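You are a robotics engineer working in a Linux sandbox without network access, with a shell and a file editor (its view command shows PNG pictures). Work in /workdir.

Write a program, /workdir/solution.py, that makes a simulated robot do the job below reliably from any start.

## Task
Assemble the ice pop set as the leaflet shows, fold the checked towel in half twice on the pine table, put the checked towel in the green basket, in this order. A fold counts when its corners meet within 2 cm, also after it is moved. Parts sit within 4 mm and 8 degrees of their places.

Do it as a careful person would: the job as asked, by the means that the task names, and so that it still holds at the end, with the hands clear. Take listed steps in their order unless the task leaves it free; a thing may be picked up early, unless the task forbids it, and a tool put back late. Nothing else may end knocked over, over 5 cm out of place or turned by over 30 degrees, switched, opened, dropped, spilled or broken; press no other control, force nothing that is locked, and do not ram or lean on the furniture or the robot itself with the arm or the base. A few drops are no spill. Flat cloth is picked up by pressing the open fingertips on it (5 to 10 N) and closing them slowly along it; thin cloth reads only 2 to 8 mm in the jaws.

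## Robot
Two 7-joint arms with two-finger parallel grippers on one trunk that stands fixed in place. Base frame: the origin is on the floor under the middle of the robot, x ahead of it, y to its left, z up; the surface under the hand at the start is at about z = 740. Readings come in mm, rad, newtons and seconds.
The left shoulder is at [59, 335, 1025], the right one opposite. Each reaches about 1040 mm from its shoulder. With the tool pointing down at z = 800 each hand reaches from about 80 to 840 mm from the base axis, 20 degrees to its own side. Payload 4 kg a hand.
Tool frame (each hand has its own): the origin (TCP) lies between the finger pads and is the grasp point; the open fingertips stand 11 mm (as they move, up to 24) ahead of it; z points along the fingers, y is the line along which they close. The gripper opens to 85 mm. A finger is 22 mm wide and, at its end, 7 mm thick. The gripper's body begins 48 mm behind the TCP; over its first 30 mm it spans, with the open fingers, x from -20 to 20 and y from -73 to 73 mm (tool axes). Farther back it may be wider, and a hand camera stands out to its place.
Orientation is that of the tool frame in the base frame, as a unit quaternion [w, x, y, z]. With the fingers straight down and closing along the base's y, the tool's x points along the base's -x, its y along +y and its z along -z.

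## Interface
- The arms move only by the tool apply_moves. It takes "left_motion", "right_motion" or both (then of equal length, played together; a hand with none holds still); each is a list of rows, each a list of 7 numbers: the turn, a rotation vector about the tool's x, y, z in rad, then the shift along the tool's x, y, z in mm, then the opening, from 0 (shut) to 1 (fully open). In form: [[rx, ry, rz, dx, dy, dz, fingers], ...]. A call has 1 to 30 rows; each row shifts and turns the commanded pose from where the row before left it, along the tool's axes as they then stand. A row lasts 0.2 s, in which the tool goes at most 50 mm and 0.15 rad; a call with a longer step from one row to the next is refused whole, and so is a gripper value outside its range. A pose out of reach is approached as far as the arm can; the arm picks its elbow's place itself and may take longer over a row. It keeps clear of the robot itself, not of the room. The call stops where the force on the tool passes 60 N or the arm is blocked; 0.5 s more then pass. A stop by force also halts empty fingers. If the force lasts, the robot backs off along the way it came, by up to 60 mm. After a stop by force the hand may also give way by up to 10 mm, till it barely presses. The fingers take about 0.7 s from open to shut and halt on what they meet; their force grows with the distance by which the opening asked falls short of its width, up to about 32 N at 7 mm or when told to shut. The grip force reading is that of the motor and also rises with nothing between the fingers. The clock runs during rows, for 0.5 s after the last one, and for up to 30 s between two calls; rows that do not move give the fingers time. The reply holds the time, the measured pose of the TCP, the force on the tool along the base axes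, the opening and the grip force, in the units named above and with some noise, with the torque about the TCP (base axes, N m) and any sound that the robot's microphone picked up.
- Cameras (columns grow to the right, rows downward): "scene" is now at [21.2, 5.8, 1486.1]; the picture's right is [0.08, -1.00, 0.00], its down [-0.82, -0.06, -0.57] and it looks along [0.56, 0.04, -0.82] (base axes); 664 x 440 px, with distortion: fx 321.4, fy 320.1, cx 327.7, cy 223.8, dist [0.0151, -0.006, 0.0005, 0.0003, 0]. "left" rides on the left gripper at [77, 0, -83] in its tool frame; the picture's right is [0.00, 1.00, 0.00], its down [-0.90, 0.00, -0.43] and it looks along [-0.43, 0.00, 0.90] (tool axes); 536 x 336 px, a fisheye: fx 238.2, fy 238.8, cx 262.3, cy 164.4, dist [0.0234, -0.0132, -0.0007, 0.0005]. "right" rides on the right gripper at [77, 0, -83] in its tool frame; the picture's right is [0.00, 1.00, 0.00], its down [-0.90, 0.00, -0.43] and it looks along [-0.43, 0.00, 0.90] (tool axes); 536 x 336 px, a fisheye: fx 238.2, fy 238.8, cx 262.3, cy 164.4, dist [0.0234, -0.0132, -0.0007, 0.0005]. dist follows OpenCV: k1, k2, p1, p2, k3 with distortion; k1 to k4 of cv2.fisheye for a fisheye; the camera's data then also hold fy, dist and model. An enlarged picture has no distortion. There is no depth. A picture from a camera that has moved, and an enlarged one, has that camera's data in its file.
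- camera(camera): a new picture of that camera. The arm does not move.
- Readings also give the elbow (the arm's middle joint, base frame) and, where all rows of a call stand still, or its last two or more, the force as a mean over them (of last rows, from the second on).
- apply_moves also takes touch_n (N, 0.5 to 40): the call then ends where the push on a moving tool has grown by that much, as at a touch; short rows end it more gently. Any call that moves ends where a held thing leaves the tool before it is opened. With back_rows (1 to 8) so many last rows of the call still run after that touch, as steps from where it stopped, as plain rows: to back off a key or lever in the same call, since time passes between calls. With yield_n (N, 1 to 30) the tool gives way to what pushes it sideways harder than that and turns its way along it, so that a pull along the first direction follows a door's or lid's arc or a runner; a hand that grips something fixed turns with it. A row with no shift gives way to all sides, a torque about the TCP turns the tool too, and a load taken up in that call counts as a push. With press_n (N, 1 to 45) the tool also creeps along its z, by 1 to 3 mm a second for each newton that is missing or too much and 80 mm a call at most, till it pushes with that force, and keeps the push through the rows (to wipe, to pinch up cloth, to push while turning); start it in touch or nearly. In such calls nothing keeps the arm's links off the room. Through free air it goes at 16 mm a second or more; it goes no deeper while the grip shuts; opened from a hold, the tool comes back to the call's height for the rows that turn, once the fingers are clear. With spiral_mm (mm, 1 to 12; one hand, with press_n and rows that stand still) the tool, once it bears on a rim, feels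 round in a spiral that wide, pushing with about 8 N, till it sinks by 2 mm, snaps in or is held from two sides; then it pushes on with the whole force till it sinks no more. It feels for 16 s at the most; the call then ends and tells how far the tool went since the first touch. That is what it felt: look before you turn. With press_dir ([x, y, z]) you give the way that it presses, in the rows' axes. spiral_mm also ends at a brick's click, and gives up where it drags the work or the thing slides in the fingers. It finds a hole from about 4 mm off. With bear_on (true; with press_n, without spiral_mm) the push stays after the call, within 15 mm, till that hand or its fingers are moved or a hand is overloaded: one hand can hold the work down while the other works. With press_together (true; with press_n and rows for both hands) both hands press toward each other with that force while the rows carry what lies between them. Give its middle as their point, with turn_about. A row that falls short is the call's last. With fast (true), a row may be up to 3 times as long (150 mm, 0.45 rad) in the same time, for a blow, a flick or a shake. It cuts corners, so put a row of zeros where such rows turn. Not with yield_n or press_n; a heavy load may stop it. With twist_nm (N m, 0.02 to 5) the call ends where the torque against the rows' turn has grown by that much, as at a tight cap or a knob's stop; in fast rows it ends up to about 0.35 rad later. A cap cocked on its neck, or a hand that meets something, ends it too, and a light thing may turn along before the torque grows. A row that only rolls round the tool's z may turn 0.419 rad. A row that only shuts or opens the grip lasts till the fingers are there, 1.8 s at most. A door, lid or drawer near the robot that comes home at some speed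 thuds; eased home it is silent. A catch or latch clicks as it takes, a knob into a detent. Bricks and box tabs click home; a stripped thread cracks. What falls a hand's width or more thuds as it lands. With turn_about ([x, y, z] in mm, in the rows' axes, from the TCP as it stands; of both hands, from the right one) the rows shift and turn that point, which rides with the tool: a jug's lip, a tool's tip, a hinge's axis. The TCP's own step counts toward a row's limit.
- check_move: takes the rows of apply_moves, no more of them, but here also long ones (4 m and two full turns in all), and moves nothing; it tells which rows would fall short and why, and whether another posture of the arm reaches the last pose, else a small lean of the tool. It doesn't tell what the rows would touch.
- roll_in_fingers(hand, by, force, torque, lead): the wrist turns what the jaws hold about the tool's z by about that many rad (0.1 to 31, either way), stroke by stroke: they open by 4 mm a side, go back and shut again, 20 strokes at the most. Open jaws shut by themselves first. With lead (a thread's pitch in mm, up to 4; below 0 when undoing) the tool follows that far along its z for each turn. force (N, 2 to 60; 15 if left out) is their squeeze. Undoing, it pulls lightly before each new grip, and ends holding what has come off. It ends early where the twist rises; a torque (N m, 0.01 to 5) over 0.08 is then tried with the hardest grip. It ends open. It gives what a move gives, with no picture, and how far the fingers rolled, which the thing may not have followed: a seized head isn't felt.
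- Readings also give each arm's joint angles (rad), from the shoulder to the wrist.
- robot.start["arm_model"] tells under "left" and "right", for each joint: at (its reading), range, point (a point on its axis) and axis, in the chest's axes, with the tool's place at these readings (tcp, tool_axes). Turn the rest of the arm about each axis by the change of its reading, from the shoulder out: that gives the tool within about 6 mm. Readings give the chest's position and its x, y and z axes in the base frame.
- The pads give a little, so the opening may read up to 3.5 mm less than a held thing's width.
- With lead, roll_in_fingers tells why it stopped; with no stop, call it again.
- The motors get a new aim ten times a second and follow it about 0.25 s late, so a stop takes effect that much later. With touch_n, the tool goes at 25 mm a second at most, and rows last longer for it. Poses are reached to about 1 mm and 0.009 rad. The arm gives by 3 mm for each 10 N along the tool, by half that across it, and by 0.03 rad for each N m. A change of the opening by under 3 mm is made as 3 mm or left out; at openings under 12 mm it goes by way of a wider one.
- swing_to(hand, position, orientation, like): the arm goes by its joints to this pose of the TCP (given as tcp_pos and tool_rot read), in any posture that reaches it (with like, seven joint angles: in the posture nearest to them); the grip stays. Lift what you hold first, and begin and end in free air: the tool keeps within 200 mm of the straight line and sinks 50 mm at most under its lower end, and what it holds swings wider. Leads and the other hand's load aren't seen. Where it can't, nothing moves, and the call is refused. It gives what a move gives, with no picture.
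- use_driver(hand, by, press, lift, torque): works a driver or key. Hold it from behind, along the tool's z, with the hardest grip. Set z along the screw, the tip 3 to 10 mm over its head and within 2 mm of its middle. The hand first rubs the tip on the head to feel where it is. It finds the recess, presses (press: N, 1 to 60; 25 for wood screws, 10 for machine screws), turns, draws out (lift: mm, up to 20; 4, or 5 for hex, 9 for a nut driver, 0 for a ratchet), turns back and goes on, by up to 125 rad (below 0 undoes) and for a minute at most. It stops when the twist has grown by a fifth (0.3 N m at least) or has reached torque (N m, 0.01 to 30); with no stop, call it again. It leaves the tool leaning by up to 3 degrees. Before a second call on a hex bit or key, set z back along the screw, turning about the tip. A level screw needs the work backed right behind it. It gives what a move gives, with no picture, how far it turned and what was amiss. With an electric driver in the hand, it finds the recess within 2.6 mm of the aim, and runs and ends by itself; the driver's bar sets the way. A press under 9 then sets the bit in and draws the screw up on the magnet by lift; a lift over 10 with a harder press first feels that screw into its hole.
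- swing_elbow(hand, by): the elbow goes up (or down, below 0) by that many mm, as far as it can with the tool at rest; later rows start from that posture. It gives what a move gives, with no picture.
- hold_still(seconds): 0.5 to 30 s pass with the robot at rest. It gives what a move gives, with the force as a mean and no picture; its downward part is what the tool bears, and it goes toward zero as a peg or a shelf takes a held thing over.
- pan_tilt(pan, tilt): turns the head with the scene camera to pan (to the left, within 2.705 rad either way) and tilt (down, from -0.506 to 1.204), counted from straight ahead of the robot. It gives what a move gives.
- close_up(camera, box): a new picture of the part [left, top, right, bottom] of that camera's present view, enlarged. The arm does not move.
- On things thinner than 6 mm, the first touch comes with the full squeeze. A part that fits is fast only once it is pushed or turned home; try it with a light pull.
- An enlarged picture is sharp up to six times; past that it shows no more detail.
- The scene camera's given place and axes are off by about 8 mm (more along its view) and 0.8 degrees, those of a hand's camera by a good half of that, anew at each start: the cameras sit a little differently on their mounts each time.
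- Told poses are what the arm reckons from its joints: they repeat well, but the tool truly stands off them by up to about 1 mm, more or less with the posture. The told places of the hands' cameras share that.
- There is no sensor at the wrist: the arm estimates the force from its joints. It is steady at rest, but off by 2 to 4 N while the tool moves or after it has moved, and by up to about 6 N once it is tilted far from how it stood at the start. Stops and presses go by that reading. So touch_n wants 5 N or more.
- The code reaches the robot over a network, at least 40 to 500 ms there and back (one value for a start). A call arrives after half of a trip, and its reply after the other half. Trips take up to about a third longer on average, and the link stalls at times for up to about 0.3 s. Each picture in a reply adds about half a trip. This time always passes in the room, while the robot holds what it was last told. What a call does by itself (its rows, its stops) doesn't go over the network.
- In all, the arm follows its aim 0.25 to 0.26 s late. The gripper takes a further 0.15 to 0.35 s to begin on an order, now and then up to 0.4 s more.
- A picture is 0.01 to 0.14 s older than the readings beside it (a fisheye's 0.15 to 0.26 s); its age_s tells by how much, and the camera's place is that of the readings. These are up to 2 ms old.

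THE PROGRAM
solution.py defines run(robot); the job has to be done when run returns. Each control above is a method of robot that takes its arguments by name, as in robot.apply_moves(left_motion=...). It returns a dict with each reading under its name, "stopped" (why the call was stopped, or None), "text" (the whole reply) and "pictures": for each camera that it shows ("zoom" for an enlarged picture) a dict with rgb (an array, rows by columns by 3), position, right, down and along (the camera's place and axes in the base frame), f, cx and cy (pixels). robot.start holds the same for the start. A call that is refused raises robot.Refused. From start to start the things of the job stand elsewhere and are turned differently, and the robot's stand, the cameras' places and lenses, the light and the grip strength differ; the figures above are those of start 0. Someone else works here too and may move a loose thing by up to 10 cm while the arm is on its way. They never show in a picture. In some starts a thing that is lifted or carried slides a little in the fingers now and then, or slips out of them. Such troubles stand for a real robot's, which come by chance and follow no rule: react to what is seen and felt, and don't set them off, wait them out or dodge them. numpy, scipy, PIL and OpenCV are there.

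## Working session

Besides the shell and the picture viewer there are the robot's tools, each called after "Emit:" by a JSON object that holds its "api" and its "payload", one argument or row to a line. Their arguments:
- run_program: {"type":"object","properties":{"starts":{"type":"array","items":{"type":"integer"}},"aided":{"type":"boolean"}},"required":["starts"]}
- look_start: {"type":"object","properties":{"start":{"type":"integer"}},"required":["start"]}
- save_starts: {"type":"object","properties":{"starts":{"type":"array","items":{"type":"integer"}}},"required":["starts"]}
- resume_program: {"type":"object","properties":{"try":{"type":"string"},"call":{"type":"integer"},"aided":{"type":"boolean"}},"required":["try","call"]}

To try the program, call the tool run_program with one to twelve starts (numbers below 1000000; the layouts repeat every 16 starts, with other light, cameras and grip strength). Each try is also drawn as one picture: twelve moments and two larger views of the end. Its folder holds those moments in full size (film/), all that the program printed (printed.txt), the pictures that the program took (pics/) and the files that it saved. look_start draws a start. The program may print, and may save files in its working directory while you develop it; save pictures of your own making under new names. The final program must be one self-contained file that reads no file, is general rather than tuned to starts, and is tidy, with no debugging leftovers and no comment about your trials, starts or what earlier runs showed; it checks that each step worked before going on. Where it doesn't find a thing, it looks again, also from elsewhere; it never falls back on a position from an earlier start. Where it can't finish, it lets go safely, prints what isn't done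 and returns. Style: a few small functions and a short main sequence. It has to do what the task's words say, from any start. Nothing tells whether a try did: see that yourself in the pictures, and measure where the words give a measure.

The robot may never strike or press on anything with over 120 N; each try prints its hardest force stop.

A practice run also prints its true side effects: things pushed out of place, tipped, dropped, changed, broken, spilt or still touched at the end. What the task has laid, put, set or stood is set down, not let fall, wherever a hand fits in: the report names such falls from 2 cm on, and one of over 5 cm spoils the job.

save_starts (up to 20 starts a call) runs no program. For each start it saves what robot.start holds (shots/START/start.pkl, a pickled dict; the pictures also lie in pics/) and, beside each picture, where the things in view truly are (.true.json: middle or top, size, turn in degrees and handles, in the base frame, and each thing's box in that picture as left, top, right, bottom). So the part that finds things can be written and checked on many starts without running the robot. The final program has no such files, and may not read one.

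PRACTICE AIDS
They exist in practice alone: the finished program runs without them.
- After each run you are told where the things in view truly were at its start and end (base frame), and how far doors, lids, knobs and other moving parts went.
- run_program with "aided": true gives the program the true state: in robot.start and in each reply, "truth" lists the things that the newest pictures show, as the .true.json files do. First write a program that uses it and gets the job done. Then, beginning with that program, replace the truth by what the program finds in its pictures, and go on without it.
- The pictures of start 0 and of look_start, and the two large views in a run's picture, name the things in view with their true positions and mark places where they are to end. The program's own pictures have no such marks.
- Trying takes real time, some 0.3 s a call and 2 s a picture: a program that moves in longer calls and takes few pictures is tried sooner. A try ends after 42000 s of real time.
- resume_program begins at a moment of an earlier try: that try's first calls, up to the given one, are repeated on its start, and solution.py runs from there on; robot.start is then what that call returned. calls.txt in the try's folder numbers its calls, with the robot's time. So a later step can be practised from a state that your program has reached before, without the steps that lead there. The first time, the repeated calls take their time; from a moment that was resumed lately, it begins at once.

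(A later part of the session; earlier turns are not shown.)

```bash
cd /workdir; cat dev/cloth.py; echo ------; cat dev/c1.py; echo ------; cat dev/hooks.py
```

```text
# ================= cloth experiment helpers
def together(rig, stops, step=45.0, **opt):
    ways={h:[] for h in stops[0]}; last=dict(rig.aim)
    for stop in stops:
        n=max(len(between(last[h],stop[h],step)) for h in stop)
        for h in stop:
            a,b=last[h],stop[h]; sw=turn_of(a[1].T@b[1])
            ways[h]+=[(a[0]+(b[0]-a[0])*t,a[1]@turn(sw*t)) for t in np.arange(1,n+1)/n]
        last=stop
    return rig.follow({h:w+w[-1:] for h,w in ways.items()},**opt)
def T(name): return [t for t in TRUTH[0] if t['name']==name][0]
def snap(rig,name,point,r=260,cam='scene'):
    tag(name); rig.look(cam,np.array(point,float),r); tag('')
    try: t=T('checked towel')
    except IndexError: return
    C=np.array(t['own_corners']); d=lambda i,j:int(norm(C[i]-C[j]))
    say(f'{now():.0f}',name,'GAPS',[d(*p) for p in[(0,3),(1,2),(0,1),(3,2),(0,2),(1,3)]],'open',t.get('lies_open'),'top',int(t['top_z']),'rel',(C[1:]-C[0]).astype(int).tolist())
def sheet_now():
    """middle, across (away from robot), along (to the left), length, width"""
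    C=np.array(T('checked towel')['corners'],float); C[:,2]=TABLE
    m=C.mean(0); C=C[np.argsort(np.arctan2(*(C-m)[:,1::-1].T))]   # near-right, far-right, far-left, near-left
    v=(C[2]+C[3]-C[0]-C[1])/2; u=(C[1]+C[2]-C[0]-C[3])/2
    return m,np.cross(unit(v),UP),unit(v),norm(v),norm(u)
def tipped(tip,R,w=0): return tip-R[:,2]*fingertip(w),R
def press(rig,hands,openings,force):
    rig.follow({h:[rig.aim[h]]*len(openings) for h in hands},list(openings),press_n=force)
    for h in hands: rig.aim[h]=(rig.pose(h)[0]-UP*.3*force,rig.aim[h][1])
def resync(rig,*hands):
    for h in hands: rig.aim[h]=(rig.pose(h)[0],rig.aim[h][1])
def fold1(rig):
    m,u,v,L,W=sheet_now()
    G={h:(m+v*SIDE[h]*(L/2-17),frame(-UP,u*SIDE[h])) for h in SIDE}
    for h in ('right','left'): rig.opening[h]=56; rig.travel(h,shifted(G[h],UP*210))
    together(rig,[{h:tipped(P+UP*9,R,56) for h,(P,R) in G.items()}])
    press(rig,SIDE,[56]*6,7); press(rig,SIDE,[42,28,14,0,0,0],7)
    say('pinch w',[rig.width(h) for h in SIDE])
    s0=np.clip(560-m[0],40,135)
    def at(s,z,a=0): return {h:tipped(P+v*SIDE[h]*4+u*(s0+s)+UP*(z+1),turn(v*np.radians(a))@R) for h,(P,R) in G.items()}
    together(rig,[at(-s0,175),at(-280,170),at(-270,160),at(-190,125),at(-35,25,15),at(0,12,15)],28)
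    rig.follow({h:[rig.aim[h]]*2 for h in SIDE},[30,30])
    together(rig,[{h:backed(rig.aim[h],50) for h in SIDE},{h:(backed(rig.aim[h],50)[0]+UP*130,G[h][1]) for h in SIDE}],30)
    resync(rig,*SIDE)
    together(rig,[{'left':(np.array([380,560,1080.]),G['left'][1]),'right':shifted(rig.aim['right'],[-50,-60,0])}])
    snap(rig,'fold1',m,300)
def slide(rig,edge,over,x,force=9):
    """drags the piece so that its right end overhangs"""
    m,u,v,L,W=sheet_now()
    inset=over+35; S=m-v*(L/2-inset); w=75
    R=frame(-UP,-u); goal=np.array([x,edge-over+inset,TABLE])
    rig.opening['right']=w
    rig.travel('right',(S+UP*110,R)); rig.go('right',tipped(S+UP*11,R,w))
    press(rig,['right'],[w]*6,force)
    z=UP*(rig.aim['right'][0][2]-TABLE); z0=rig.pose('right')[0][2]
    rig.move('right',(goal+z,frame(-UP,[-1,0,0])),step=20,press_n=force); say('  slide F',rig.force('right'),'z',z0,rig.pose('right')[0][2])
    resync(rig,'right'); up=shifted(rig.aim['right'],UP*120)
    rig.move('right',up) or rig.go('right',up); resync(rig,'right')
    rig.go('right',shifted(rig.aim['right'],[0,edge-130-goal[1],60]))
    snap(rig,'slid',goal+[0,60,0],230)
    m,u,v,L1,W=sheet_now(); say('  over',round(edge-(m+v*(L1/2-L))[1],1),'yaw',np.degrees(np.arctan2(u[1],u[0])).round(1),'L,W',round(L),round(L1),round(W))
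    return m+v*(L1-L)/2,u,v,L,W
def edge_frame(u,slant,pitch):
    v=np.cross(UP,u)
    return turn(-u*np.radians(pitch))@frame(v*np.cos(np.radians(slant))+u*np.sin(np.radians(slant)),-UP)
def take_edge(rig,piece,edge,offset,slant=0,thick=3):
    m,u,v,L,W=piece
    def tip_at(t):
        P=m+u*offset; y=edge-4-11*abs(np.sin(np.radians(t)-np.arctan2(u[1],u[0])))
        P=P+v*(y-P[1])/v[1]; return P+UP*thick
    t=next(t for t in range(slant,60,5) if min(posture('right',*tipped(tip_at(t)-v*d,edge_frame(u,t,0)))[1][0] for d in (0,45))>.02)
    R=edge_frame(u,t,0); tip=tip_at(t)
    rig.opening['right']=85
    rig.travel('right',tipped(tip-v*55+UP*170,edge_frame(u,t,40)))
    rig.go('right',tipped(tip-v*45+UP*60,R),tipped(tip-v*45-UP*12,R),tipped(tip-UP*12,R),step=35)
    ws=[60,35,14,0,0]
    rig.follow({'right':[tipped(tip-UP*12*w/85,R) for w in ws]},ws)
    snap(rig,'flat',tip,70,'right')
    flap=L/2-(m-tip)@v
    say('  flat w',rig.width('right'),'slant',t,'flap',round(flap,1),'F',rig.force('right'),'err',rig.pose('right')[0]-rig.aim['right'][0])
    return tip,t,flap
def fold2(rig,piece,edge,V):
    m,u,v,L,W=piece
    tip,t,flap=take_edge(rig,piece,edge,V['off'])
    r=L/2-flap; C=tip+v*r; C[2]=TABLE
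    def at(s,z,pitch): return tipped(C+v*s+UP*z,edge_frame(u,t,pitch))
    pe=V['pe']; ze=15+(pe-100)*.25
    rig.go('right',at(-r+5,35,15),at(-.65*r,.6*r,60),at(0,.97*r,95),step=30)
    snap(rig,'top2',C+UP*80,260)
    rig.go('right',at(.5*r,.8*r,pe),at(.83*r,.45*r,pe),at(r+V['pull'],ze,pe),step=25)
    snap(rig,'down2',C+v*r,90,'right')
    rig.grip('right',14,14)
    p,R=rig.aim['right']
    rig.go('right',(p+v*25+UP*6,R),(p+v*35+UP*60,R),step=12)
    rig.go('right',(p+UP*170,R))
    rig.travel('right',(np.array([450,edge-50,1000.]),edge_frame(u,t,90)))
    snap(rig,'fold2',C+v*r*.5,190)
def stow(rig,piece,edge,V,B):
    b=np.array(B['top']); b[2]=TABLE; a=np.radians(B['yaw']); left=heading(a)*np.sign(np.sin(a)); far=np.cross(left,UP)
    rim=np.array([b+left*s+far*f+UP*z for z in (20,35,50) for s in np.linspace(-157,157,60) for f in (-107,107)]+[b+left*s+far*f+UP*z for z in (20,35,50) for s in (-157,157) for f in np.linspace(-107,107,40)])
    def wp(s,z,pitch,t): return tipped(b+far*5+left*s+UP*z,edge_frame(far,t,pitch))
    def choose(s,z,pitch,t0):
        c=sorted((abs(t-t0)+.3*abs(p-pitch)+1.5*dz,dz,p,t) for t in range(0,65,5) for p in range(45,101,5) for dz in (0,5,10,15))
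        for _,dz,p,t in c:
            P=wp(s,z+dz,p,t)
            if posture('right',*P)[1][0]>.1 and box_gaps((rim-P[0])@P[1],gripper(16)).min()>5: return s,z+dz,p,t
    t_end=choose(-92,20,75,0)[3]; t_start=choose(175,240,55,0)[3]
    tip,t,flap=take_edge(rig,piece,edge,0,max(t_end,t_start-20),6)
    m,u,v,L,W=piece; r=L-flap
    way={0:[(180,r+80,55),(180,r+22,55),(90,r-5,55),(-55,80,60),(-92,20,75)],
         1:[(140,r+80,70),(140,r+10,70),(60,r-25,65),(-55,90,60),(-92,20,75)]}[V['path']]
    W=[choose(*k,t) for k in way]; say('  way',np.array(W).astype(int).tolist())
    def at(s,z,pitch): return tipped(tip+v*s+UP*z,edge_frame(u,t,pitch))
    rig.go('right',at(5,35,15),at(.4*r,.6*r,50),at(r*.8,r+80,70),step=30)
    snap(rig,'hang',tip+v*r*.8+UP*200,200)
    W=[wp(*k) for k in W]
    rig.go('right',W[0],step=30)
    rig.go('right',*W[1:],step=20)
    snap(rig,'in',b,200)
    rig.grip('right',16,16)
    p,R=rig.aim['right']
    rig.go('right',(p-left*12+UP*15,R),(p-left*25+UP*45,R),step=10)
    rig.go('right',(p+UP*150,R),(np.array([550,-500,1000.]),R))
    snap(rig,'end',b,190)
------
def job(robot):
    rig=Rig(robot); L=layout(robot); rig.face_table()
    B=T('towel basket'); edge=T('pine table')['top'][1]-930
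    k=[0,1,2,3,4,5,6,7,9,10,11,15].index(L)
    V=dict(pe=[105,120][k%2],over=[35,42][k//2%2],off=[-28,-42][k//4%2 if k<8 else k//2%2],pull=0,path=int(k%3==1))
    say(V)
    fold1(rig)
    piece=slide(rig,edge,V['over'],sheet_now()[0][0])
    fold2(rig,piece,edge,V)
    piece=slide(rig,edge,V['over'],min(sheet_now()[0][0],470))
    stow(rig,piece,edge,V,B)
------


# ================= dev hooks
import pickle, builtins, traceback, time
np.set_printoptions(suppress=True,linewidth=200,precision=2)
_f=open('out.txt','w')
def say(*a): builtins.print(*a,file=_f,flush=True)
LOG=[]; TAG=['']; TRUTH=[None]; RIG=[None]
def tag(t): TAG[0]=t
def layout(robot):
    K=[484.8,465.7,514.6,473.3,460.3,419.4,445.2,427.5,491.6,540.1,535.4,480.1,493.4,537.8,430.1,483.1]
    return int(np.argmin(np.abs(np.array(K)-robot.start['left_tcp_pos'][0])))
_call=Rig.call
def _c(self,control,**k):
    RIG[0]=self
    try: r=_call(self,control,**k)
    except self.robot.Refused as e:
        say('REFUSED',control,str(e)[:200]); raise
    if r.get('truth'): TRUTH[0]=r['truth']
    if control=='check_move':
        if 'every row is in reach' not in r['text']: say('  check:',r['text'][:230].replace('\n',' '))
    elif 'left_tcp_pos' in r:
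        extra=[l for l in r['text'].split('\n') if l and not any(l.startswith(a) for a in ['time_s','left_','right_','chest','head','stops so far']) and 'allow a turn' not in l and not(TAG[0]=='lower' and 'as much as was asked' in l)]
        hs=[h for h in SIDE if h+'_motion' in k or k.get('hand')==h]
        for h in hs:
            if VERBOSE or extra or control!='apply_moves':
                say(f"  {r['time_s']:.1f}",TAG[0],control[:5],h[0],np.round(r[h+'_tcp_pos'],1),'F',r[h+'_ft_force'],'w',r[h+'_gripper_width'],r[h+'_grip_force'],'q',np.round(r[h+'_joint angles'],1),' '.join(extra)[:160])
    return r
Rig.call=_c
VERBOSE=False
_look=Rig.look
def _l(self,camera,point,radius):
    v=_look(self,camera,point,radius)
    LOG.append(dict(tag=TAG[0],camera=camera,point=np.array(point),radius=radius,png=cv2.imencode('.jpg',v.rgb[...,::-1],[cv2.IMWRITE_JPEG_QUALITY,97,cv2.IMWRITE_JPEG_SAMPLING_FACTOR,cv2.IMWRITE_JPEG_SAMPLING_FACTOR_444])[1],jpg=True,f=v.f,centre=v.centre,eye=v.told_eye,axes=v.told_axes,mount=v.mount,error=self.error[camera].copy(),
        hands={h:(*self.pose(h),self.width(h)) for h in SIDE},elbows={h:self.state[h+'_elbow'] for h in SIDE},t=self.state['time_s'],truth=TRUTH[0]))
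    return v
Rig.look=_l
def now(): return RIG[0].state['time_s']
def desc(t):
    if t is None: return 'None'
    T=[u for u in TRUTH[0] or [] if t.kind in u['name'] and ('stick' in u['name'])==(t.kind in STICKS) and 'centre' in u]; e=''
    if T:
        u=min(T,key=lambda u:norm(t.p-u['centre'])); d=t.p-u['centre']+(25.5*UP if t.kind=='rack' else 0); e=f" e{d[0]:.1f},{d[1]:.1f},{d[2]:.1f} T{u.get('tilt',0):.0f}"
    return f"{t.kind[:3]} {t.p[0]:.0f},{t.p[1]:.0f},{t.p[2]:.0f} t{np.degrees(np.arccos(np.clip(t.axis[2],-1,1))):.0f} s{t.seen*100:.0f}"+e
def wrap(name,show=None):
    f=globals()[name]
    def g(*a,**k):
        old=TAG[0]; TAG[0]=name; n=len(LOG)
        try: r=f(*a,**k)
        except Mishap as e:
            if not getattr(e,'said',0): say(f'{now():.0f} !! MISHAP in',name,e); e.said=1
            raise
        finally: TAG[0]=old
        if show:
            s=show(r,*a,**k)
            if s: say(f'{now():.0f} #{len(LOG)}',name,s)
        return r
    globals()[name]=g
FITS=[]
_fit=fit
def fit(thing,views,others=(),reaches=COARSE):
    r=_fit(thing,views,others,reaches); FITS.append(r); del FITS[:-14]; return r
deg=lambda R:np.degrees(np.arccos(-R[2,2]))
BENCH=[]
def _stock(b,views):
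    BENCH.append((len(LOG),[(t.kind,t.p,t.R,t.seen) for t in [b.rack,b.board,*b.loose]],list(b.filled),b.clutter.astype(np.float32)))
    return f"filled {b.filled} "+' | '.join(desc(t) for t in [b.rack,*b.loose])
wrap('calibrate',lambda r,*a:f'{r:.2f}'); wrap('survey'); wrap('first_survey'); wrap('take_stock',_stock)
wrap('measure',lambda r,*a:desc(r)+' '+'/'.join(f'{t.seen*100:.0f}' for t in FITS[-2*len(a[1]):][1::2]))
wrap('is_seated',lambda r,s,v,o:(f"{r} {desc(FITS[-1])} dev {deviation(FITS[-1],s)[0]:.1f}" if len(v)==3 or FITS[-1].seen>.15 else ''))
wrap('pick_up',lambda r,rig,b,p:f"{r} {p.part.kind} seat {p.seat} c{p.cost:.1f} {deg(p.pick[1]):.0f}>{deg(p.place[1]):.0f} w{p.hold.width:.0f}:{rig.width('left')} g{rig.state['left_grip_force']}")
wrap('held_part',lambda r,rig,k,h,o:f"slid {r[1].p-h.p} {np.degrees(turn_of(h.R.T@r[1].R)).round()}")
wrap('lower',lambda r,rig,pose,d:f"{r} d{rig.pose('left')[0]-pose[0]} F{rig.force('left')}")
wrap('put_down',lambda r,rig,b,p:desc(b.rack)); wrap('transfer'); wrap('track_rack'); wrap('set_aside'); wrap('withdraw')
def run(robot):
    TRUTH[0]=robot.start.get('truth')
    try: job(robot)
    except Exception: say(traceback.format_exc()); builtins.print('EXC')
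    say('END',now())
    pickle.dump(RIG[0].error,open('err.pkl','wb')); pickle.dump(LOG,open('log.pkl','wb')); pickle.dump(BENCH,open('bench.pkl','wb'))
```

```bash
cd /workdir; cat src/a_base.py src/b_kin.py src/c_rig.py src/d_calib.py
```

```text
"""Assembles the ice pop set, folds the checked towel twice and lays it in the green basket.

Lengths are in mm, angles in rad and forces in N. A pose is a pair (position, rotation matrix).
"""
from dataclasses import dataclass, replace
from functools import cache, partial
from itertools import islice

import cv2
import numpy as np
from scipy import ndimage
from scipy.optimize import least_squares
from scipy.spatial import ConvexHull, KDTree
from scipy.spatial.transform import Rotation

UP = np.array([0.0, 0.0, 1.0])
TABLE = 740.0


class Unfinished(Exception):
    """A step could not be done."""


class Mishap(Exception):
    """Something was not as expected; the step is tried again after a new look."""


# ---------------------------------------------------------------- geometry

def norm(v):
    return np.linalg.norm(v, axis=-1)


def unit(v):
    v = np.asarray(v, float)
    return v / np.maximum(norm(v), 1e-9)[..., None]


def turn(rotation_vector):
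    return Rotation.from_rotvec(rotation_vector).as_matrix()


def turn_of(matrix):
    return Rotation.from_matrix(matrix).as_rotvec()


def turn_onto(a, b):
    """The smallest rotation vector that takes the unit vector a to b."""
    return unit(np.cross(a, b)) * np.arctan2(norm(np.cross(a, b)), a @ b)


def heading(angle):
    angle = np.asarray(angle, float)
    return np.stack([np.cos(angle), np.sin(angle), 0 * angle], axis=-1)


def frame(z, y):
    """The rotation whose z axis is z and whose y axis is nearest to y."""
    z = unit(z)
    x = unit(np.cross(y, z))
    return np.stack(np.broadcast_arrays(x, np.cross(z, x), z), axis=-1)


def shifted(pose, by):
    return pose[0] + by, pose[1]


def backed(pose, by):
    """The pose drawn back along the fingers."""
    return pose[0] - by * pose[1][..., 2], pose[1]


# ---------------------------------------------------------------- the arms

UPPER_ARM, FOREARM, WRIST_TO_TCP = 420.8, 314.4, 309.5
JOINT_LOW = np.array([-1.9, -0.9, -3.05, 0.035, -2.6, 0.12, -2.95])
JOINT_HIGH = np.array([1.9, 2.2, 3.05, 2.53, 2.6, 2.04, 2.95])
SIDE = {"left": 1.0, "right": -1.0}
FULL_OPENING = 85.0
CAMERA_ON_HAND = np.array([77.0, 0.0, -83.0])


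def posture(hand, p, R):
    """Joint angles with the elbow up for N tool poses, and the room left to their limits."""
    p, R, side = np.reshape(p, (-1, 3)), np.reshape(R, (-1, 3, 3)), SIDE[hand]
    reach = p - WRIST_TO_TCP * R[:, :, 2] - [60.0, 335.0 * side, 1025.0]
    length = norm(reach)
    lift = np.arccos(np.clip((UPPER_ARM**2 - FOREARM**2 + length**2) / (2 * length * UPPER_ARM), -1, 1))
    bend = np.arccos(np.clip((length**2 - UPPER_ARM**2 - FOREARM**2) / (2 * FOREARM * UPPER_ARM), -1, 1))
    swivel, lean = np.arctan2(reach[:, 1], reach[:, 0]), np.arccos(reach[:, 2] / length) - lift
    forearm = Rotation.from_euler("ZY", np.column_stack([swivel, lean + bend])).as_matrix()
    wrist = forearm.transpose(0, 2, 1) @ R * [-1, -1, 1]
    q = np.column_stack([
        -side * swivel, lean, 0 * lean, bend, side * np.arctan2(wrist[:, 1, 2], wrist[:, 0, 2]),
        np.arccos(np.clip(wrist[:, 2, 2], -1, 1)), side * np.arctan2(wrist[:, 2, 1], -wrist[:, 2, 0])])
    room = np.minimum(q - JOINT_LOW, JOINT_HIGH - q).min(axis=1)
    return q, np.minimum(room, (UPPER_ARM + FOREARM - 6 - length) / 60)


def fingertip(opening):
    """How far the fingertips stand ahead of the TCP."""
    return np.sqrt(57.15**2 - (opening / 2 - 6) ** 2) - 33


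def between(a, b, step=45.0):
    """Poses one row apart on the straight way from a to b."""
    swing = turn_of(a[1].T @ b[1])
    rows = int(max(norm(b[0] - a[0]) / step, norm(swing) / 0.14)) + 1
    return [(a[0] + (b[0] - a[0]) * t, a[1] @ turn(swing * t)) for t in np.arange(1, rows + 1) / rows]


def sweep(hand, a, b):
    """Poses on the straight way from a to b, turned as evenly moving joints would turn the tool."""
    first, last = (posture(hand, *pose)[0][0] for pose in (a, b))
    side, poses = SIDE[hand], []
    for t in (0.2, 0.4, 0.6, 0.8):
        q = first + (last - first) * t
        arm = Rotation.from_euler("ZY", [-side * q[0], q[1] + q[3]])
        wrist = Rotation.from_euler("ZYZ", [side * q[4], q[5], side * q[6]])
        poses.append((a[0] + (b[0] - a[0]) * t, (arm * wrist).as_matrix() * [-1, -1, 1]))
    return [*poses, b]


def viewpoint(eye, target, azimuth):
    """The tool pose that puts the hand's camera at eye, on that side of the hand, facing target."""
    R = frame(np.subtract(target, eye), -np.cross(UP, heading(azimuth))) @ turn([0, 0.2, 0])
    return eye - R @ CAMERA_ON_HAND, R


# ---------------------------------------------------------------- moving and looking

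class View:
    """An undistorted picture with its camera, whose told place can be corrected."""

    def __init__(self, camera, picture, mount, error, hands):
        self.camera, self.mount, self.rgb = camera, mount, picture["rgb"]
        self.hands = [p + box(*part) @ R.T for p, R, opening in hands for part in gripper(opening)[:9]]
        self.likeness = cache(partial(likeness, self.rgb))
        self.f, self.centre = picture["f"], np.array([picture["cx"], picture["cy"]])
        self.told_eye = np.array(picture["position"], float)
        self.told_axes = np.column_stack([picture[k] for k in ("right", "down", "along")])
        self.size = np.array(self.rgb.shape[1::-1])
        self.correct(error)

    def correct(self, error):
        self.eye = self.told_eye + self.mount @ error[:3]
        self.axes = turn(self.mount @ error[3:]) @ self.told_axes

    def project(self, points):
        local = (points - self.eye) @ self.axes
        return self.centre + self.f * local[..., :2] / np.maximum(local[..., 2:], 1.0)

    def rays(self, pixels):
        flat = (pixels - self.centre) / self.f
        return unit(np.concatenate([flat, np.ones_like(flat[..., :1])], axis=-1) @ self.axes.T)

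    def on_level(self, pixels, z):
        rays = self.rays(pixels)
        return self.eye + rays * ((z - self.eye[2]) / rays[..., 2])[..., None]

    def shows(self, points, border=1):
        pixels = self.project(points)
        return ((pixels > border) & (pixels < self.size - 1 - border)).all(axis=-1)

    def read(self, image, points):
        return sample(image, self.project(points))


def sample(image, pixels):
    """The image's values at these pixel positions, interpolated."""
    flat = pixels.reshape(-1, 2).astype(np.float32)
    padded = np.zeros((len(flat) // 1024 + 1, 1024, 2), np.float32)
    padded.reshape(-1, 2)[:len(flat)] = flat
    values = cv2.remap(image, padded, None, cv2.INTER_LINEAR, borderMode=cv2.BORDER_CONSTANT)
    values = values.reshape(-1, *image.shape[2:])[:len(flat)]
    return values.reshape(pixels.shape[:-1] + image.shape[2:])


class Rig:
    """The robot, with the poses last asked of its hands and the errors of its cameras."""

    def __init__(self, robot):
        self.robot, self.state = robot, robot.start
        self.aim = {hand: self.pose(hand) for hand in SIDE}
        self.opening = {hand: FULL_OPENING for hand in SIDE}
        self.lens = dict(robot.start["pictures"])
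        self.error = {camera: np.zeros(6) for camera in self.lens}

    def call(self, control, **arguments):
        reply = getattr(self.robot, control)(**arguments)
        if "left_tcp_pos" in reply:
            self.state = reply
        return reply

    def pose(self, hand):
        w, x, y, z = self.state[hand + "_tool_rot"]
        return np.array(self.state[hand + "_tcp_pos"]), Rotation.from_quat([x, y, z, w]).as_matrix()

    def width(self, hand):
        return self.state[hand + "_gripper_width"]

    def force(self, hand):
        return np.array(self.state[hand + "_ft_force"])

    def rows(self, hand, way, openings=None):
        rows, (p0, R0) = [], self.aim[hand]
        for (p, R), opening in zip(way, openings or [self.opening[hand]] * len(way)):
            rows.append([*map(float, turn_of(R0.T @ R)), *map(float, R0.T @ (p - p0)),
                         float(opening) / FULL_OPENING])
            p0, R0 = p, R
        return rows

    def follow(self, ways, openings=None, **options):
        """Plays one row for each pose in ways, a list for each hand. False if that was cut short."""
        rows = {hand: self.rows(hand, way, openings) for hand, way in ways.items()}
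        for first in range(0, len(next(iter(rows.values()))), 30):
            motions = {hand + "_motion": rows[hand][first:first + 30] for hand in ways}
            reply = self.call("apply_moves", **motions, **options)
            for hand in ways:
                self.opening[hand] = motions[hand + "_motion"][-1][6] * FULL_OPENING
            if reply["stopped"] or "out of reach" in reply["text"]:
                self.aim.update({hand: self.pose(hand) for hand in ways})
                return False
        self.aim.update({hand: way[-1] for hand, way in ways.items()})
        return True

    def route(self, hand, poses, step=45.0):
        stops = [self.aim[hand], *poses]
        return [pose for a, b in zip(stops, stops[1:]) for pose in between(a, b, step)]

    def move(self, hand, *poses, step=45.0, **options):
        """Goes in straight lines through the poses. False if that was cut short."""
        way = self.route(hand, poses, step)
        return self.follow({hand: way + way[-1:]}, **options)

    def go(self, hand, *poses, **options):
        if not self.move(hand, *poses, **options):
            raise Mishap(f"the {hand} hand was stopped ({self.state['stopped'] or 'out of reach'})")

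    def grip(self, hand, *openings):
        return self.follow({hand: [self.aim[hand]] * len(openings)}, list(openings))

    def reaches(self, hand, poses):
        """Whether the arm could go in straight lines through the poses."""
        way = self.route(hand, poses)
        rows = self.rows(hand, way[::-(len(way) // 30 + 1)][::-1])
        return "every row is in reach" in self.call("check_move", **{hand + "_motion": rows})["text"]

    def travel(self, hand, pose):
        """Goes to a pose in free air, turning the way that the wrist allows."""
        joints, now = posture(hand, *pose)[0][0], self.state[hand + "_joint angles"]
        poses = sweep(hand, self.aim[hand], pose)
        if now[1] > -0.9 and now[5] > 0 and self.reaches(hand, poses):
            return self.go(hand, *poses)
        x, y, z, w = map(float, Rotation.from_matrix(pose[1]).as_quat())
        self.call("swing_to", hand=hand, position=list(map(float, pose[0])),
                  orientation=[w, x, y, z], like=list(map(float, joints)))
        self.aim[hand] = pose

    def face_table(self):
        self.call("pan_tilt", pan=0.05, tilt=0.95)
        self.lens["scene"] = self.call("camera", camera="scene")["pictures"]["scene"]

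    def look(self, camera, point, radius):
        """A picture from that camera, as it stands, of what lies within radius of point."""
        lens = self.lens[camera]
        eye = lens["position"]
        axes = np.column_stack([lens[k] for k in ("right", "down", "along")])
        mount = np.eye(3)
        if camera in SIDE:
            p, mount = self.pose(camera)
            eye, axes = p + mount @ CAMERA_ON_HAND, mount @ frame([-0.43, 0, 0.9], [-0.9, 0, -0.43])
        x, y, depth = (point - eye) @ axes
        depth = max(depth, 0.3 * np.hypot(x, y))
        corners = (np.array([[-1, -1], [1, -1], [1, 1], [-1, 1]]) * radius + [x, y]) / depth
        if camera in SIDE:
            corners = unit(corners) * np.arctan(norm(corners))[:, None]
        u, v = (corners * lens["f"] + [lens["cx"], lens["cy"]]).T
        size = np.array(lens["rgb"].shape[1::-1])
        low = np.clip([max(u[0], u[3]), max(v[0], v[1])], 0, size - 24)
        high = np.clip([min(u[1], u[2]), min(v[2], v[3])], low + 24, size)
        reply = self.call("close_up", camera=camera, box=[*map(float, low), *map(float, high)])
        hands = [(*self.pose(hand), self.width(hand)) for hand in SIDE]
        return View(camera, reply["pictures"]["zoom"], mount, self.error[camera], hands)


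# ---------------------------------------------------------------- correcting the cameras

def table_grid(low, high, pitch, z=TABLE + 1):
    x, y = np.meshgrid(*[np.arange(a, b, pitch) for a, b in zip(low, high)], indexing="ij")
    return np.stack([x, y, np.full(x.shape, z)], axis=-1)


def matched_marks(views, half, search, pitch=1.25):
    """Pixels (marks x views x 2, NaN if not found) of well-textured spots on the table."""
    grid = table_grid((180, -580), (880, 640), pitch)
    half, search = int(half / pitch), int(search / pitch)
    plans, steepness = [], []
    for view in views:
        plan = np.log(view.read(view.rgb[..., 1].astype(np.float32), grid) + 10)
        plans.append(cv2.GaussianBlur(plan, (0, 0), 1) - cv2.GaussianBlur(plan, (0, 0), 8))
        steep = (unit(view.eye - grid)[..., 2] * view.shows(grid)).astype(np.float32)
        steepness.append(cv2.erode(steep, np.ones((2 * (half + search) + 1,) * 2), borderValue=0))
    best = np.argmax(steepness, axis=0)
    texture = np.take_along_axis(np.array([cv2.cornerMinEigenVal(p, 9) for p in plans]), best[None], 0)[0]
    usable = (np.sum(np.array(steepness) > 0.45, axis=0) > 2) & (texture > 3e-6)
    peaks = np.argwhere(usable & (texture == ndimage.maximum_filter(texture * usable, 17)))
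    pixels = np.full((len(peaks), len(views), 2), np.nan)
    for n, (i, j) in enumerate(peaks):
        patch = plans[best[i, j]][i - half:i + half + 1, j - half:j + half + 1]
        for k, view in enumerate(views):
            if steepness[k][i, j] < 0.45:
                continue
            r = half + search
            score = cv2.matchTemplate(plans[k][i - r:i + r + 1, j - r:j + r + 1], patch, cv2.TM_CCOEFF_NORMED)
            a, b = np.unravel_index(score.argmax(), score.shape)
            if score[a, b] > 0.6 and 0 < min(a, b) and max(a, b) < 2 * search:
                shift = [a + summit(*score[a - 1:a + 2, b]), b + summit(*score[a, b - 1:b + 2]), search]
                pixels[n, k] = view.project(grid[i, j] + (np.array(shift) - search) * pitch)
    return pixels[np.isfinite(pixels[..., 0]).sum(axis=1) > 2]


def summit(before, at, after):
    """Where the parabola through three neighbouring values peaks, from the middle one."""
    return 0.5 * (before - after) / np.minimum(before - 2 * at + after, -1e-9)


def calibrate(views, error):
    """Corrects error (six numbers a camera) so that the views agree on the marks on the table.

    Returns by how much they typically still miss each other.
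    """
    cameras = sorted({view.camera for view in views})
    expected = np.tile([6.0, 6.0, 6.0, 0.01, 0.01, 0.01], len(cameras))

    def misses(guess, pixels, weight):
        for camera, values in zip(cameras, (guess * expected).reshape(-1, 6)):
            error[camera] = values
        for view in views:
            view.correct(error[view.camera])
        eyes = np.array([view.eye for view in views])
        rays = np.stack([view.rays(pixels[:, k]) for k, view in enumerate(views)], axis=1)
        across = np.eye(3) - rays[..., :, None] * rays[..., None, :]
        level = 0.02 * np.outer(UP, UP)
        matrix = np.einsum("nk,nkij->nij", weight, across) + level + 1e-6 * np.eye(3)
        target = np.einsum("nk,nkij,kj->ni", weight, across, eyes) + level @ UP * (TABLE + 1)
        marks = np.linalg.solve(matrix, target[..., None])[..., 0]
        return np.einsum("nkij,nkj->nki", across, marks[:, None] - eyes), marks[:, 2] - TABLE - 1

    def cost(guess, pixels, weight, flat):
        miss, height = misses(guess, pixels, weight)
        return np.concatenate([(miss * np.sqrt(weight)[..., None]).ravel(), 0.3 * flat * height, guess])

    guess = np.zeros(len(expected))
    for half, search, scales in ((45, 26, (8, 5, 3, 2)), (16, 8, (2, 1, 0.7)), (14, 5, (0.7, 0.5))):
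        pixels = matched_marks(views, half, search)
        found = np.isfinite(pixels[..., 0])
        pixels, weight = np.nan_to_num(pixels), found.astype(float)
        for scale in scales:
            miss, height = misses(guess, pixels, weight)
            weight = found / (1 + (norm(miss) / scale) ** 2) ** 2 + 1e-4 * found
            flat = 1 / (1 + (height / (2 * scale)) ** 2)
            guess = least_squares(cost, guess, args=(pixels, weight, flat), max_nfev=4).x
    return np.median(norm(misses(guess, pixels, weight)[0])[found])
```

```bash
cd /workdir; cat src/g_plan.py src/h_assemble.py
```

```text
# ---------------------------------------------------------------- planning a grip

CARRY, HOVER, PLAY = TABLE + 215, 55.0, 12.0
SEATS = [*[("mold", socket + 48 * UP) for socket in SOCKETS],
         *[(colour, socket + 78.5 * UP) for colour, socket in zip(STICKS, SOCKETS)], ("funnel", PIN + 34 * UP)]


@dataclass(eq=False)
class Hold:
    """A pose of the tool in a part's frame, the part's width there and how poor a hold it is."""
    p: np.ndarray
    R: np.ndarray
    width: float
    cost: float


@dataclass(eq=False)
class Plan:
    cost: float
    part: Thing
    goal: Thing
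    hold: Hold
    pick: tuple
    place: tuple
    seat: int = None


# Where a part can be held: height along its axis, width, lowest height for a fingertip, extra cost.
END_GRIPS = {"mold": [(24, 32.8, 0, 0)], "funnel": [(16, 12.4, 3.5, 0)], "stick": [(28, 14.4, 14.6, 0)]}
OTHER_GRIPS = {"mold": [(0, 32, -99, 0), (-24, 31.2, -99, 0.3)], "funnel": [(-21.5, 44.4, -99, 1)],
               "stick": [(-12, 7.6, -99, 0.3), (-22, 7.6, -99, 0.6), (11, 40, -99, 2)]}


@cache
def holds(kind, for_seating):
    """The holds on a part, best first. For seating it, the fingers come from its upper end."""
    family = "stick" if kind in STICKS else kind
    found = []
    for height, width, shoulder, extra in END_GRIPS[family] + ([] if for_seating else OTHER_GRIPS[family]):
        for tilt in np.radians(np.arange(-84, 85, 12) if for_seating else np.arange(-168, 181, 12)):
            R = frame([np.sin(tilt), 0, -np.cos(tilt)], [0, 1, 0])
            for depth, cost in ((10, 0.0), (7, 0.3), (4.5, 1.0)):
                level = max(height, shoulder + depth * np.cos(tilt) + 11 * abs(np.sin(tilt)))
                p = UP * level - R[:, 2] * (fingertip(width) - depth)
                if box_gaps((skin(kind) - p) @ R, gripper(width + PLAY)).min() > 1.5:
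                    found.append(Hold(p, R, width, extra + cost + for_seating * abs(tilt)))
    return sorted(found, key=lambda hold: hold.cost)


@cache
def skin(kind):
    """Points all over a shape's surface."""
    points = []
    for piece in SHAPES[kind]:
        faces = ConvexHull(piece).equations
        spans = [slice(a, b + 3, 4) for a, b in zip(piece.min(axis=0), piece.max(axis=0))]
        cells = np.mgrid[tuple(spans)].reshape(3, -1).T
        beyond = cells @ faces[:, :3].T + faces[:, 3]
        gap = beyond.max(axis=1, keepdims=True)
        points += [(cells - gap * faces[beyond.argmax(axis=1), :3])[abs(gap[:, 0]) <= 2], piece[::2]]
    return np.concatenate(points)


def box_gaps(points, boxes):
    """How near the points come to each box."""
    outside = np.maximum(abs(points[:, None] - boxes.mean(axis=2)) - np.ptp(boxes, axis=2) / 2, 0)
    return np.sqrt(np.einsum("nki,nki->nk", outside, outside).min(axis=0, initial=1e6))


def clearance(pose, opening, obstacles):
    """The least gap from the hand to the table and the obstacles; behind the fingers it counts a third."""
    boxes = gripper(opening)
    heights = pose[0][2] + boxes.mean(axis=2) @ pose[1][2] - np.ptp(boxes, axis=2) @ abs(pose[1][2]) / 2 - TABLE
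    local = (obstacles - pose[0]) @ pose[1]
    near = local[(local[:, 2] < 36) & (abs(local[:, 1]) < 100) & (abs(local[:, 0] - 25) < 110)]
    return np.min(np.minimum(heights, box_gaps(near, boxes)) / np.where(boxes[:, 2, 1] > -30, 1, 3))


def way_up(pose):
    """From a pose at the table up to the height for carrying, then in to where the hand can turn."""
    above = np.where([False, False, True], CARRY, pose[0])
    return [(above, pose[1]), (np.minimum(above, [570, np.inf, np.inf]), pose[1])]


def best_stance(part, hold, obstacles, limit):
    """The cheapest pose round the part's axis for that hold, with its cost, if under the limit."""
    spins = part.R @ turn(UP * np.arange(0, 2 * np.pi, np.pi / 24)[:, None])
    pose = part.p + spins @ hold.p, spins @ hold.R
    hover = backed(pose, HOVER)
    room = np.min([posture("left", *stop)[1] for stop in (pose, hover, *way_up(pose), *way_up(hover))], axis=0)
    fingers, camera = pose[1][:, :, 2], pose[1][:, :, 0]
    costs = (1 + fingers[:, 2]) + 2 * ramp(room, 0.45, 0.05) ** 2 + 0.1 * (1 - camera @ [0.6, 0.8, 0])
    costs[(room < 0.05) | (fingers[:, 2] > -0.05)] = np.inf
    best = limit, None
    for k in np.argsort(costs):
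        if costs[k] >= best[0]:
            break
        stance = pose[0][k], pose[1][k]
        gap = clearance(stance, hold.width + PLAY, obstacles)
        if gap > 1 and costs[k] + 3 * ramp(gap, 8, 1) ** 2 < best[0]:
            gap = min(gap, clearance(backed(stance, HOVER), hold.width + PLAY, obstacles))
            if gap > 1 and costs[k] + 3 * ramp(gap, 8, 1) ** 2 < best[0]:
                best = costs[k] + 3 * ramp(gap, 8, 1) ** 2, stance
    return best


@dataclass
class Bench:
    """What is known to stand on the table, and which of the rack's seats are filled."""
    rack: Thing
    board: Thing
    clutter: np.ndarray
    loose: list
    filled: list

    def seat(self, number):
        kind, p = SEATS[number]
        return Thing(kind, self.rack.at(p), self.rack.R)

    def things(self, but=None):
        return [t for t in [self.rack, self.board, *self.loose, *map(self.seat, self.filled)] if t is not but]

    def obstacles(self, but=None):
        return np.concatenate([self.clutter, *[thing.at(skin(thing.kind)) for thing in self.things(but)]])

    def next_seats(self):
        """The seats that the leaflet's present step has left; molds go in from the right."""
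        empty = [n for n in range(len(SEATS)) if n not in self.filled]
        empty = [n for n in empty if n // 4 == empty[0] // 4]
        return [min(empty, key=lambda n: self.seat(n).p[1])] if empty and empty[0] < 4 else empty

    def plan(self, parts, goals, for_seating=True):
        """The cheapest way to take one of the parts to a goal of its kind, or None."""
        best = None
        for part in parts:
            obstacles = self.obstacles(but=part)
            for hold in holds(part.kind, for_seating):
                limit = (best.cost - 0.02 if best else 20.0) - hold.cost
                pick_cost, pick = best_stance(part, hold, obstacles, limit)
                for goal in goals:
                    if pick and goal.kind == part.kind:
                        place_cost, place = best_stance(goal, hold, obstacles, limit - pick_cost)
                        if place:
                            best = Plan(hold.cost + pick_cost + place_cost, part, goal, hold, pick, place)
                            limit = pick_cost + place_cost - 0.02
        return best

    def free_spot(self, points, but=None):
        """The spot on the board where points given from it have most room, and that room."""
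        others = self.obstacles(but)
        others = KDTree(others[others[:, 2] > TABLE + 13])
        spots = [self.board.at([x, y, 10]) for x in (-60, -30, 0, 30, 60) for y in (-50, -20, 10)]
        return max(((spot, others.query(spot + points)[0].min()) for spot in spots), key=lambda pair: pair[1])

    def resting_places(self, part):
        """Free places on the board at which the part would lie or stand handily."""
        places = []
        for tilt, height in {"mold": [(0, 41), (1.55, 17.5)], "funnel": [(0, 34)]}.get(part.kind, [(1.36, 18.5)]):
            for yaw in (1.1, 1.6, 2.1, -1.6) if tilt else (0,):
                R = upright_frame(heading(yaw) * np.sin(tilt) + UP * np.cos(tilt))
                spot, room = self.free_spot(UP * height + skin(part.kind) @ R.T, but=part)
                if room > 8:
                    places.append(Thing(part.kind, spot + UP * height, R))
        return places

    def next_plan(self):
        """The next transfer: to a seat, or, for a part that lies awkwardly, to a better place first."""
        numbers = self.next_seats()
        seats = [self.seat(n) for n in numbers]
        parts = [part for part in self.loose if part.kind in [seat.kind for seat in seats]]
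        direct = self.plan(parts, seats)
        if direct:
            direct.seat = numbers[seats.index(direct.goal)]
            if direct.cost < 5.2:
                return direct
        for part in parts:
            rest = replace(self, loose=[other for other in self.loose if other is not part])
            onward = [rest.plan([place], seats) for place in self.resting_places(part)]
            detour = self.plan([part], [plan.part for plan in onward if plan and plan.cost < 4], False)
            if detour and (not direct or detour.cost < direct.cost):
                return detour
        return direct


# ---------------------------------------------------------------- assembling the ice pop set

PARTS_AREA, TOWEL_AREA = np.array([520.0, 280.0, TABLE + 10]), np.array([450.0, -170.0, TABLE])
PARTS_EYES = [((350, 300, 1170), 140), ((520, 560, 1170), 90), ((660, 300, 1150), 0),
              ((520, 30, 1160), -90), ((500, 280, 1180), -30)]
TOWEL_EYES = [((300, -330, 1130), -150), ((450, -430, 1130), -90), ((620, -200, 1130), 0), ((450, 20, 1130), 90)]


def look_from(rig, hand, eye, azimuth, target, radius):
    rig.travel(hand, viewpoint(np.array(eye, float), target, np.radians(azimuth)))
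    return rig.look(hand, target, radius)


def survey(rig):
    """Pictures of the parts from all round; the left hand stays out of the head's picture."""
    views = [look_from(rig, "left", *eye, PARTS_AREA, 400) for eye in PARTS_EYES[:2]]
    views.append(rig.look("scene", PARTS_AREA, 380))
    return views + [look_from(rig, "left", *eye, PARTS_AREA, 400) for eye in PARTS_EYES[2:]]


def first_survey(rig):
    """Looks over the whole table, corrects the cameras and leaves the right hand watching the parts."""
    rig.face_table()
    look_from(rig, "left", *PARTS_EYES[0], PARTS_AREA, 400)
    extra = [look_from(rig, "right", *eye, TOWEL_AREA, 330) for eye in TOWEL_EYES]
    extra.append(look_from(rig, "right", (400, -400, 1180), -90, PARTS_AREA, 400))
    extra.append(rig.look("scene", TOWEL_AREA, 260))
    views = survey(rig)
    extra.append(look_from(rig, "left", (470, 170, 1120), 45, TOWEL_AREA + [0, 170, 0], 300))
    if calibrate(views + extra, rig.error) > 1:
        raise Mishap("the cameras disagree")
    return views


def deviation(a, b):
    """How far apart two poses of a part are, in mm and rad."""
    return norm(a.p - b.p), norm(turn_onto(a.axis, b.axis))


def is_seated(seat, views, others):
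    part = fit(seat, views, others, COARSE[2:])
    distance, angle = deviation(part, seat)
    return part.seen > 0.22 and distance < 5.5 and abs(part.p[2] - seat.p[2]) < 3.8 and angle < 0.13


def take_stock(views):
    """The bench as these pictures show it."""
    rack = find_rack(views)
    if not rack:
        raise Mishap("the rack was not seen")
    bench = Bench(rack, find_board(views), None, [], [])
    for number in reversed(range(len(SEATS))):
        under_stick = number < 4 and number + 4 in bench.filled
        if under_stick or is_seated(bench.seat(number), views, bench.things()):
            bench.filled.append(number)
    for kind in (*STICKS, "funnel", "mold"):
        wanted = sum(SEATS[n][0] == kind for n in range(len(SEATS)) if n not in bench.filled)
        if wanted:
            bench.loose += find_parts(views, kind, wanted, bench.things())
    bench.clutter = find_clutter(views, [t for t in bench.things() if t is not bench.board], bench.board)
    return bench


def close_ups(rig, point, radius=65):
    return [rig.look(camera, point, radius) for camera in ("left", "right", "scene")]


def measure(views, guesses, others):
    """The fit from the first guess, unless that from another is clearly better."""
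    fits = [fit(fit(guess, views, others), views, others, FINE) for guess in guesses]
    return max(fits, key=lambda thing: thing.seen + 0.06 * (thing is fits[0]))


def carried(pose, part, goal):
    """The tool's pose after the least motion that takes the part to the goal."""
    R = turn(turn_onto(part.axis, goal.axis))
    return goal.p + R @ (pose[0] - part.p), R @ pose[1]


def cross_to(rig, pose):
    """Takes the left hand up, over the table and down to the pose."""
    if rig.aim["left"][0][2] < CARRY + 1:
        rig.go("left", *way_up(rig.aim["left"]))
    above, inward = way_up(pose)
    rig.travel("left", inward)
    if norm(pose[0] - inward[0]) > 1:
        rig.go("left", above, pose)


def check_hold(rig, hold):
    if not -5 < rig.width("left") - hold.width < 2.5:
        raise Mishap("the part is not in the fingers")


def pick_up(rig, bench, plan):
    """Takes the plan's part. False if, seen from close by, it lies otherwise than was planned for."""
    rig.opening["left"] = plan.hold.width + PLAY
    cross_to(rig, backed(plan.pick, HOVER))
    guesses = [plan.part, pointed(plan.part, -plan.part.axis)] if plan.part.kind == "mold" else [plan.part]
    part = measure(close_ups(rig, plan.part.p), guesses, bench.things(but=plan.part))
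    if part.seen < 0.35:
        raise Mishap(f"the {part.kind} part is no longer there")
    bench.loose.remove(plan.part)
    distance, angle = deviation(part, plan.part)
    if distance > 5 or angle > 0.15:
        bench.loose.append(part)
        return False
    pose = carried(plan.pick, plan.part, part)
    rig.go("left", backed(pose, 35))
    rig.go("left", pose, touch_n=8)
    rig.grip("left", *[max(plan.hold.width - (4 if part.kind == "mold" else 9), 0)] * 2)
    check_hold(rig, plan.hold)
    rig.go("left", shifted(pose, 55 * (part.axis if part.axis[2] > 0.9 else UP)), step=14)
    return True


def held_part(rig, kind, hold, others):
    """The part as it really sits in the fingers, and the hold that this amounts to."""
    check_hold(rig, hold)
    p, R = rig.pose("left")
    pads = p + R[:, 2] * 15
    expected = Thing(kind, p - R @ hold.R.T @ hold.p, R @ hold.R.T)
    swings = [turn(R[:, 1] * angle) for angle in (0, -0.25, 0.25)]
    guesses = [Thing(kind, pads + S @ (expected.p - pads) - UP * drop, S @ expected.R)
               for S in swings for drop in (0, 10)]
    part = measure(close_ups(rig, expected.p), guesses, others)
    if part.seen < 0.3:
        raise Mishap("the part in the fingers was not seen")
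    return part, replace(hold, p=(p - part.p) @ part.R, R=part.R.T @ R)


def lower(rig, pose, depth):
    """Lowers the held part by feel over the last depth mm. False if it was held up short of the pose."""
    rig.go("left", way_up(pose)[0], shifted(pose, UP * (depth + 8)))
    rig.move("left", shifted(pose, -UP), touch_n=8)
    return rig.pose("left")[0][2] - pose[0][2] < 2.5


def track_rack(rig, bench):
    views = close_ups(rig, bench.rack.p + 20 * UP, 140)
    bench.rack = fit(bench.rack, views, bench.things(but=bench.rack), COARSE[2:])
    if bench.rack.seen < 0.25:
        raise Mishap("the rack is no longer there")


def put_down(rig, bench, plan):
    """Brings the held part to the plan's goal, aiming by what the cameras show of it over bare wood."""
    hold, goal, place = plan.hold, plan.goal, plan.place
    depth = 0 if plan.seat is None else {"mold": 28, "funnel": 43}.get(goal.kind, 54)
    for _ in range(4):
        cross_to(rig, way_up(shifted(place, [85, 0, 0]))[1])
        if plan.seat is not None:
            track_rack(rig, bench)
            goal = bench.seat(plan.seat)
        part, hold = held_part(rig, goal.kind, hold, bench.things())
        pose = carried(rig.aim["left"], part, goal)
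        if norm(pose[0] - place[0]) > 7 or norm(turn_of(pose[1].T @ place[1])) > 0.12:
            place = best_stance(goal, hold, bench.obstacles(), 20)[1]
            if not place:
                break
        elif lower(rig, pose, depth):
            rig.grip("left", *[hold.width + PLAY] * 2)
            rig.go("left", backed(rig.aim["left"], HOVER), step=20)
            return goal
    raise Mishap("the part would not go in")


def set_aside(rig, bench):
    """Lowers whatever the left hand still holds onto a free spot of the board."""
    if 3 < rig.width("left") > rig.opening["left"] + 1.5:
        spot, R = bench.free_spot(20 * UP)[0], rig.aim["left"][1]
        rig.move("left", way_up(rig.aim["left"])[0], way_up((spot, R))[0])
        rig.move("left", (spot + 15 * UP, R), touch_n=8)


def transfer(rig, bench):
    """Moves the next part, and notes where it then is."""
    plan = bench.next_plan()
    if not plan:
        raise Mishap("no part for the next step was found or could be gripped")
    if not pick_up(rig, bench, plan):
        return
    try:
        goal = put_down(rig, bench, plan)
    except Mishap:
        set_aside(rig, bench)
        raise
    views = close_ups(rig, goal.p)
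    if plan.seat is None:
        bench.loose.append(measure(views, [goal], bench.things()))
    elif is_seated(goal, views, bench.things()):
        bench.filled.append(plan.seat)
    else:
        raise Mishap(f"the {goal.kind} part does not sit right")


def withdraw(rig):
    """Brings the left hand clear of the table, empty."""
    if rig.aim["left"][0][2] < CARRY - 1:
        rig.grip("left", *[min(rig.width("left") + PLAY, FULL_OPENING)] * 2)
        rig.move("left", backed(rig.aim["left"], 30), step=15)
        rig.move("left", *way_up(rig.aim["left"]))


def assemble(rig):
    bench, calibrated = None, False
    for _ in range(30):
        try:
            if not bench:
                bench = take_stock(survey(rig) if calibrated else first_survey(rig))
                calibrated = True
            if not bench.next_seats():
                return
            transfer(rig, bench)
        except Mishap as mishap:
            print("Looking again:", mishap)
            withdraw(rig)
            bench = None
    raise Unfinished("the ice pop set is not assembled")
```

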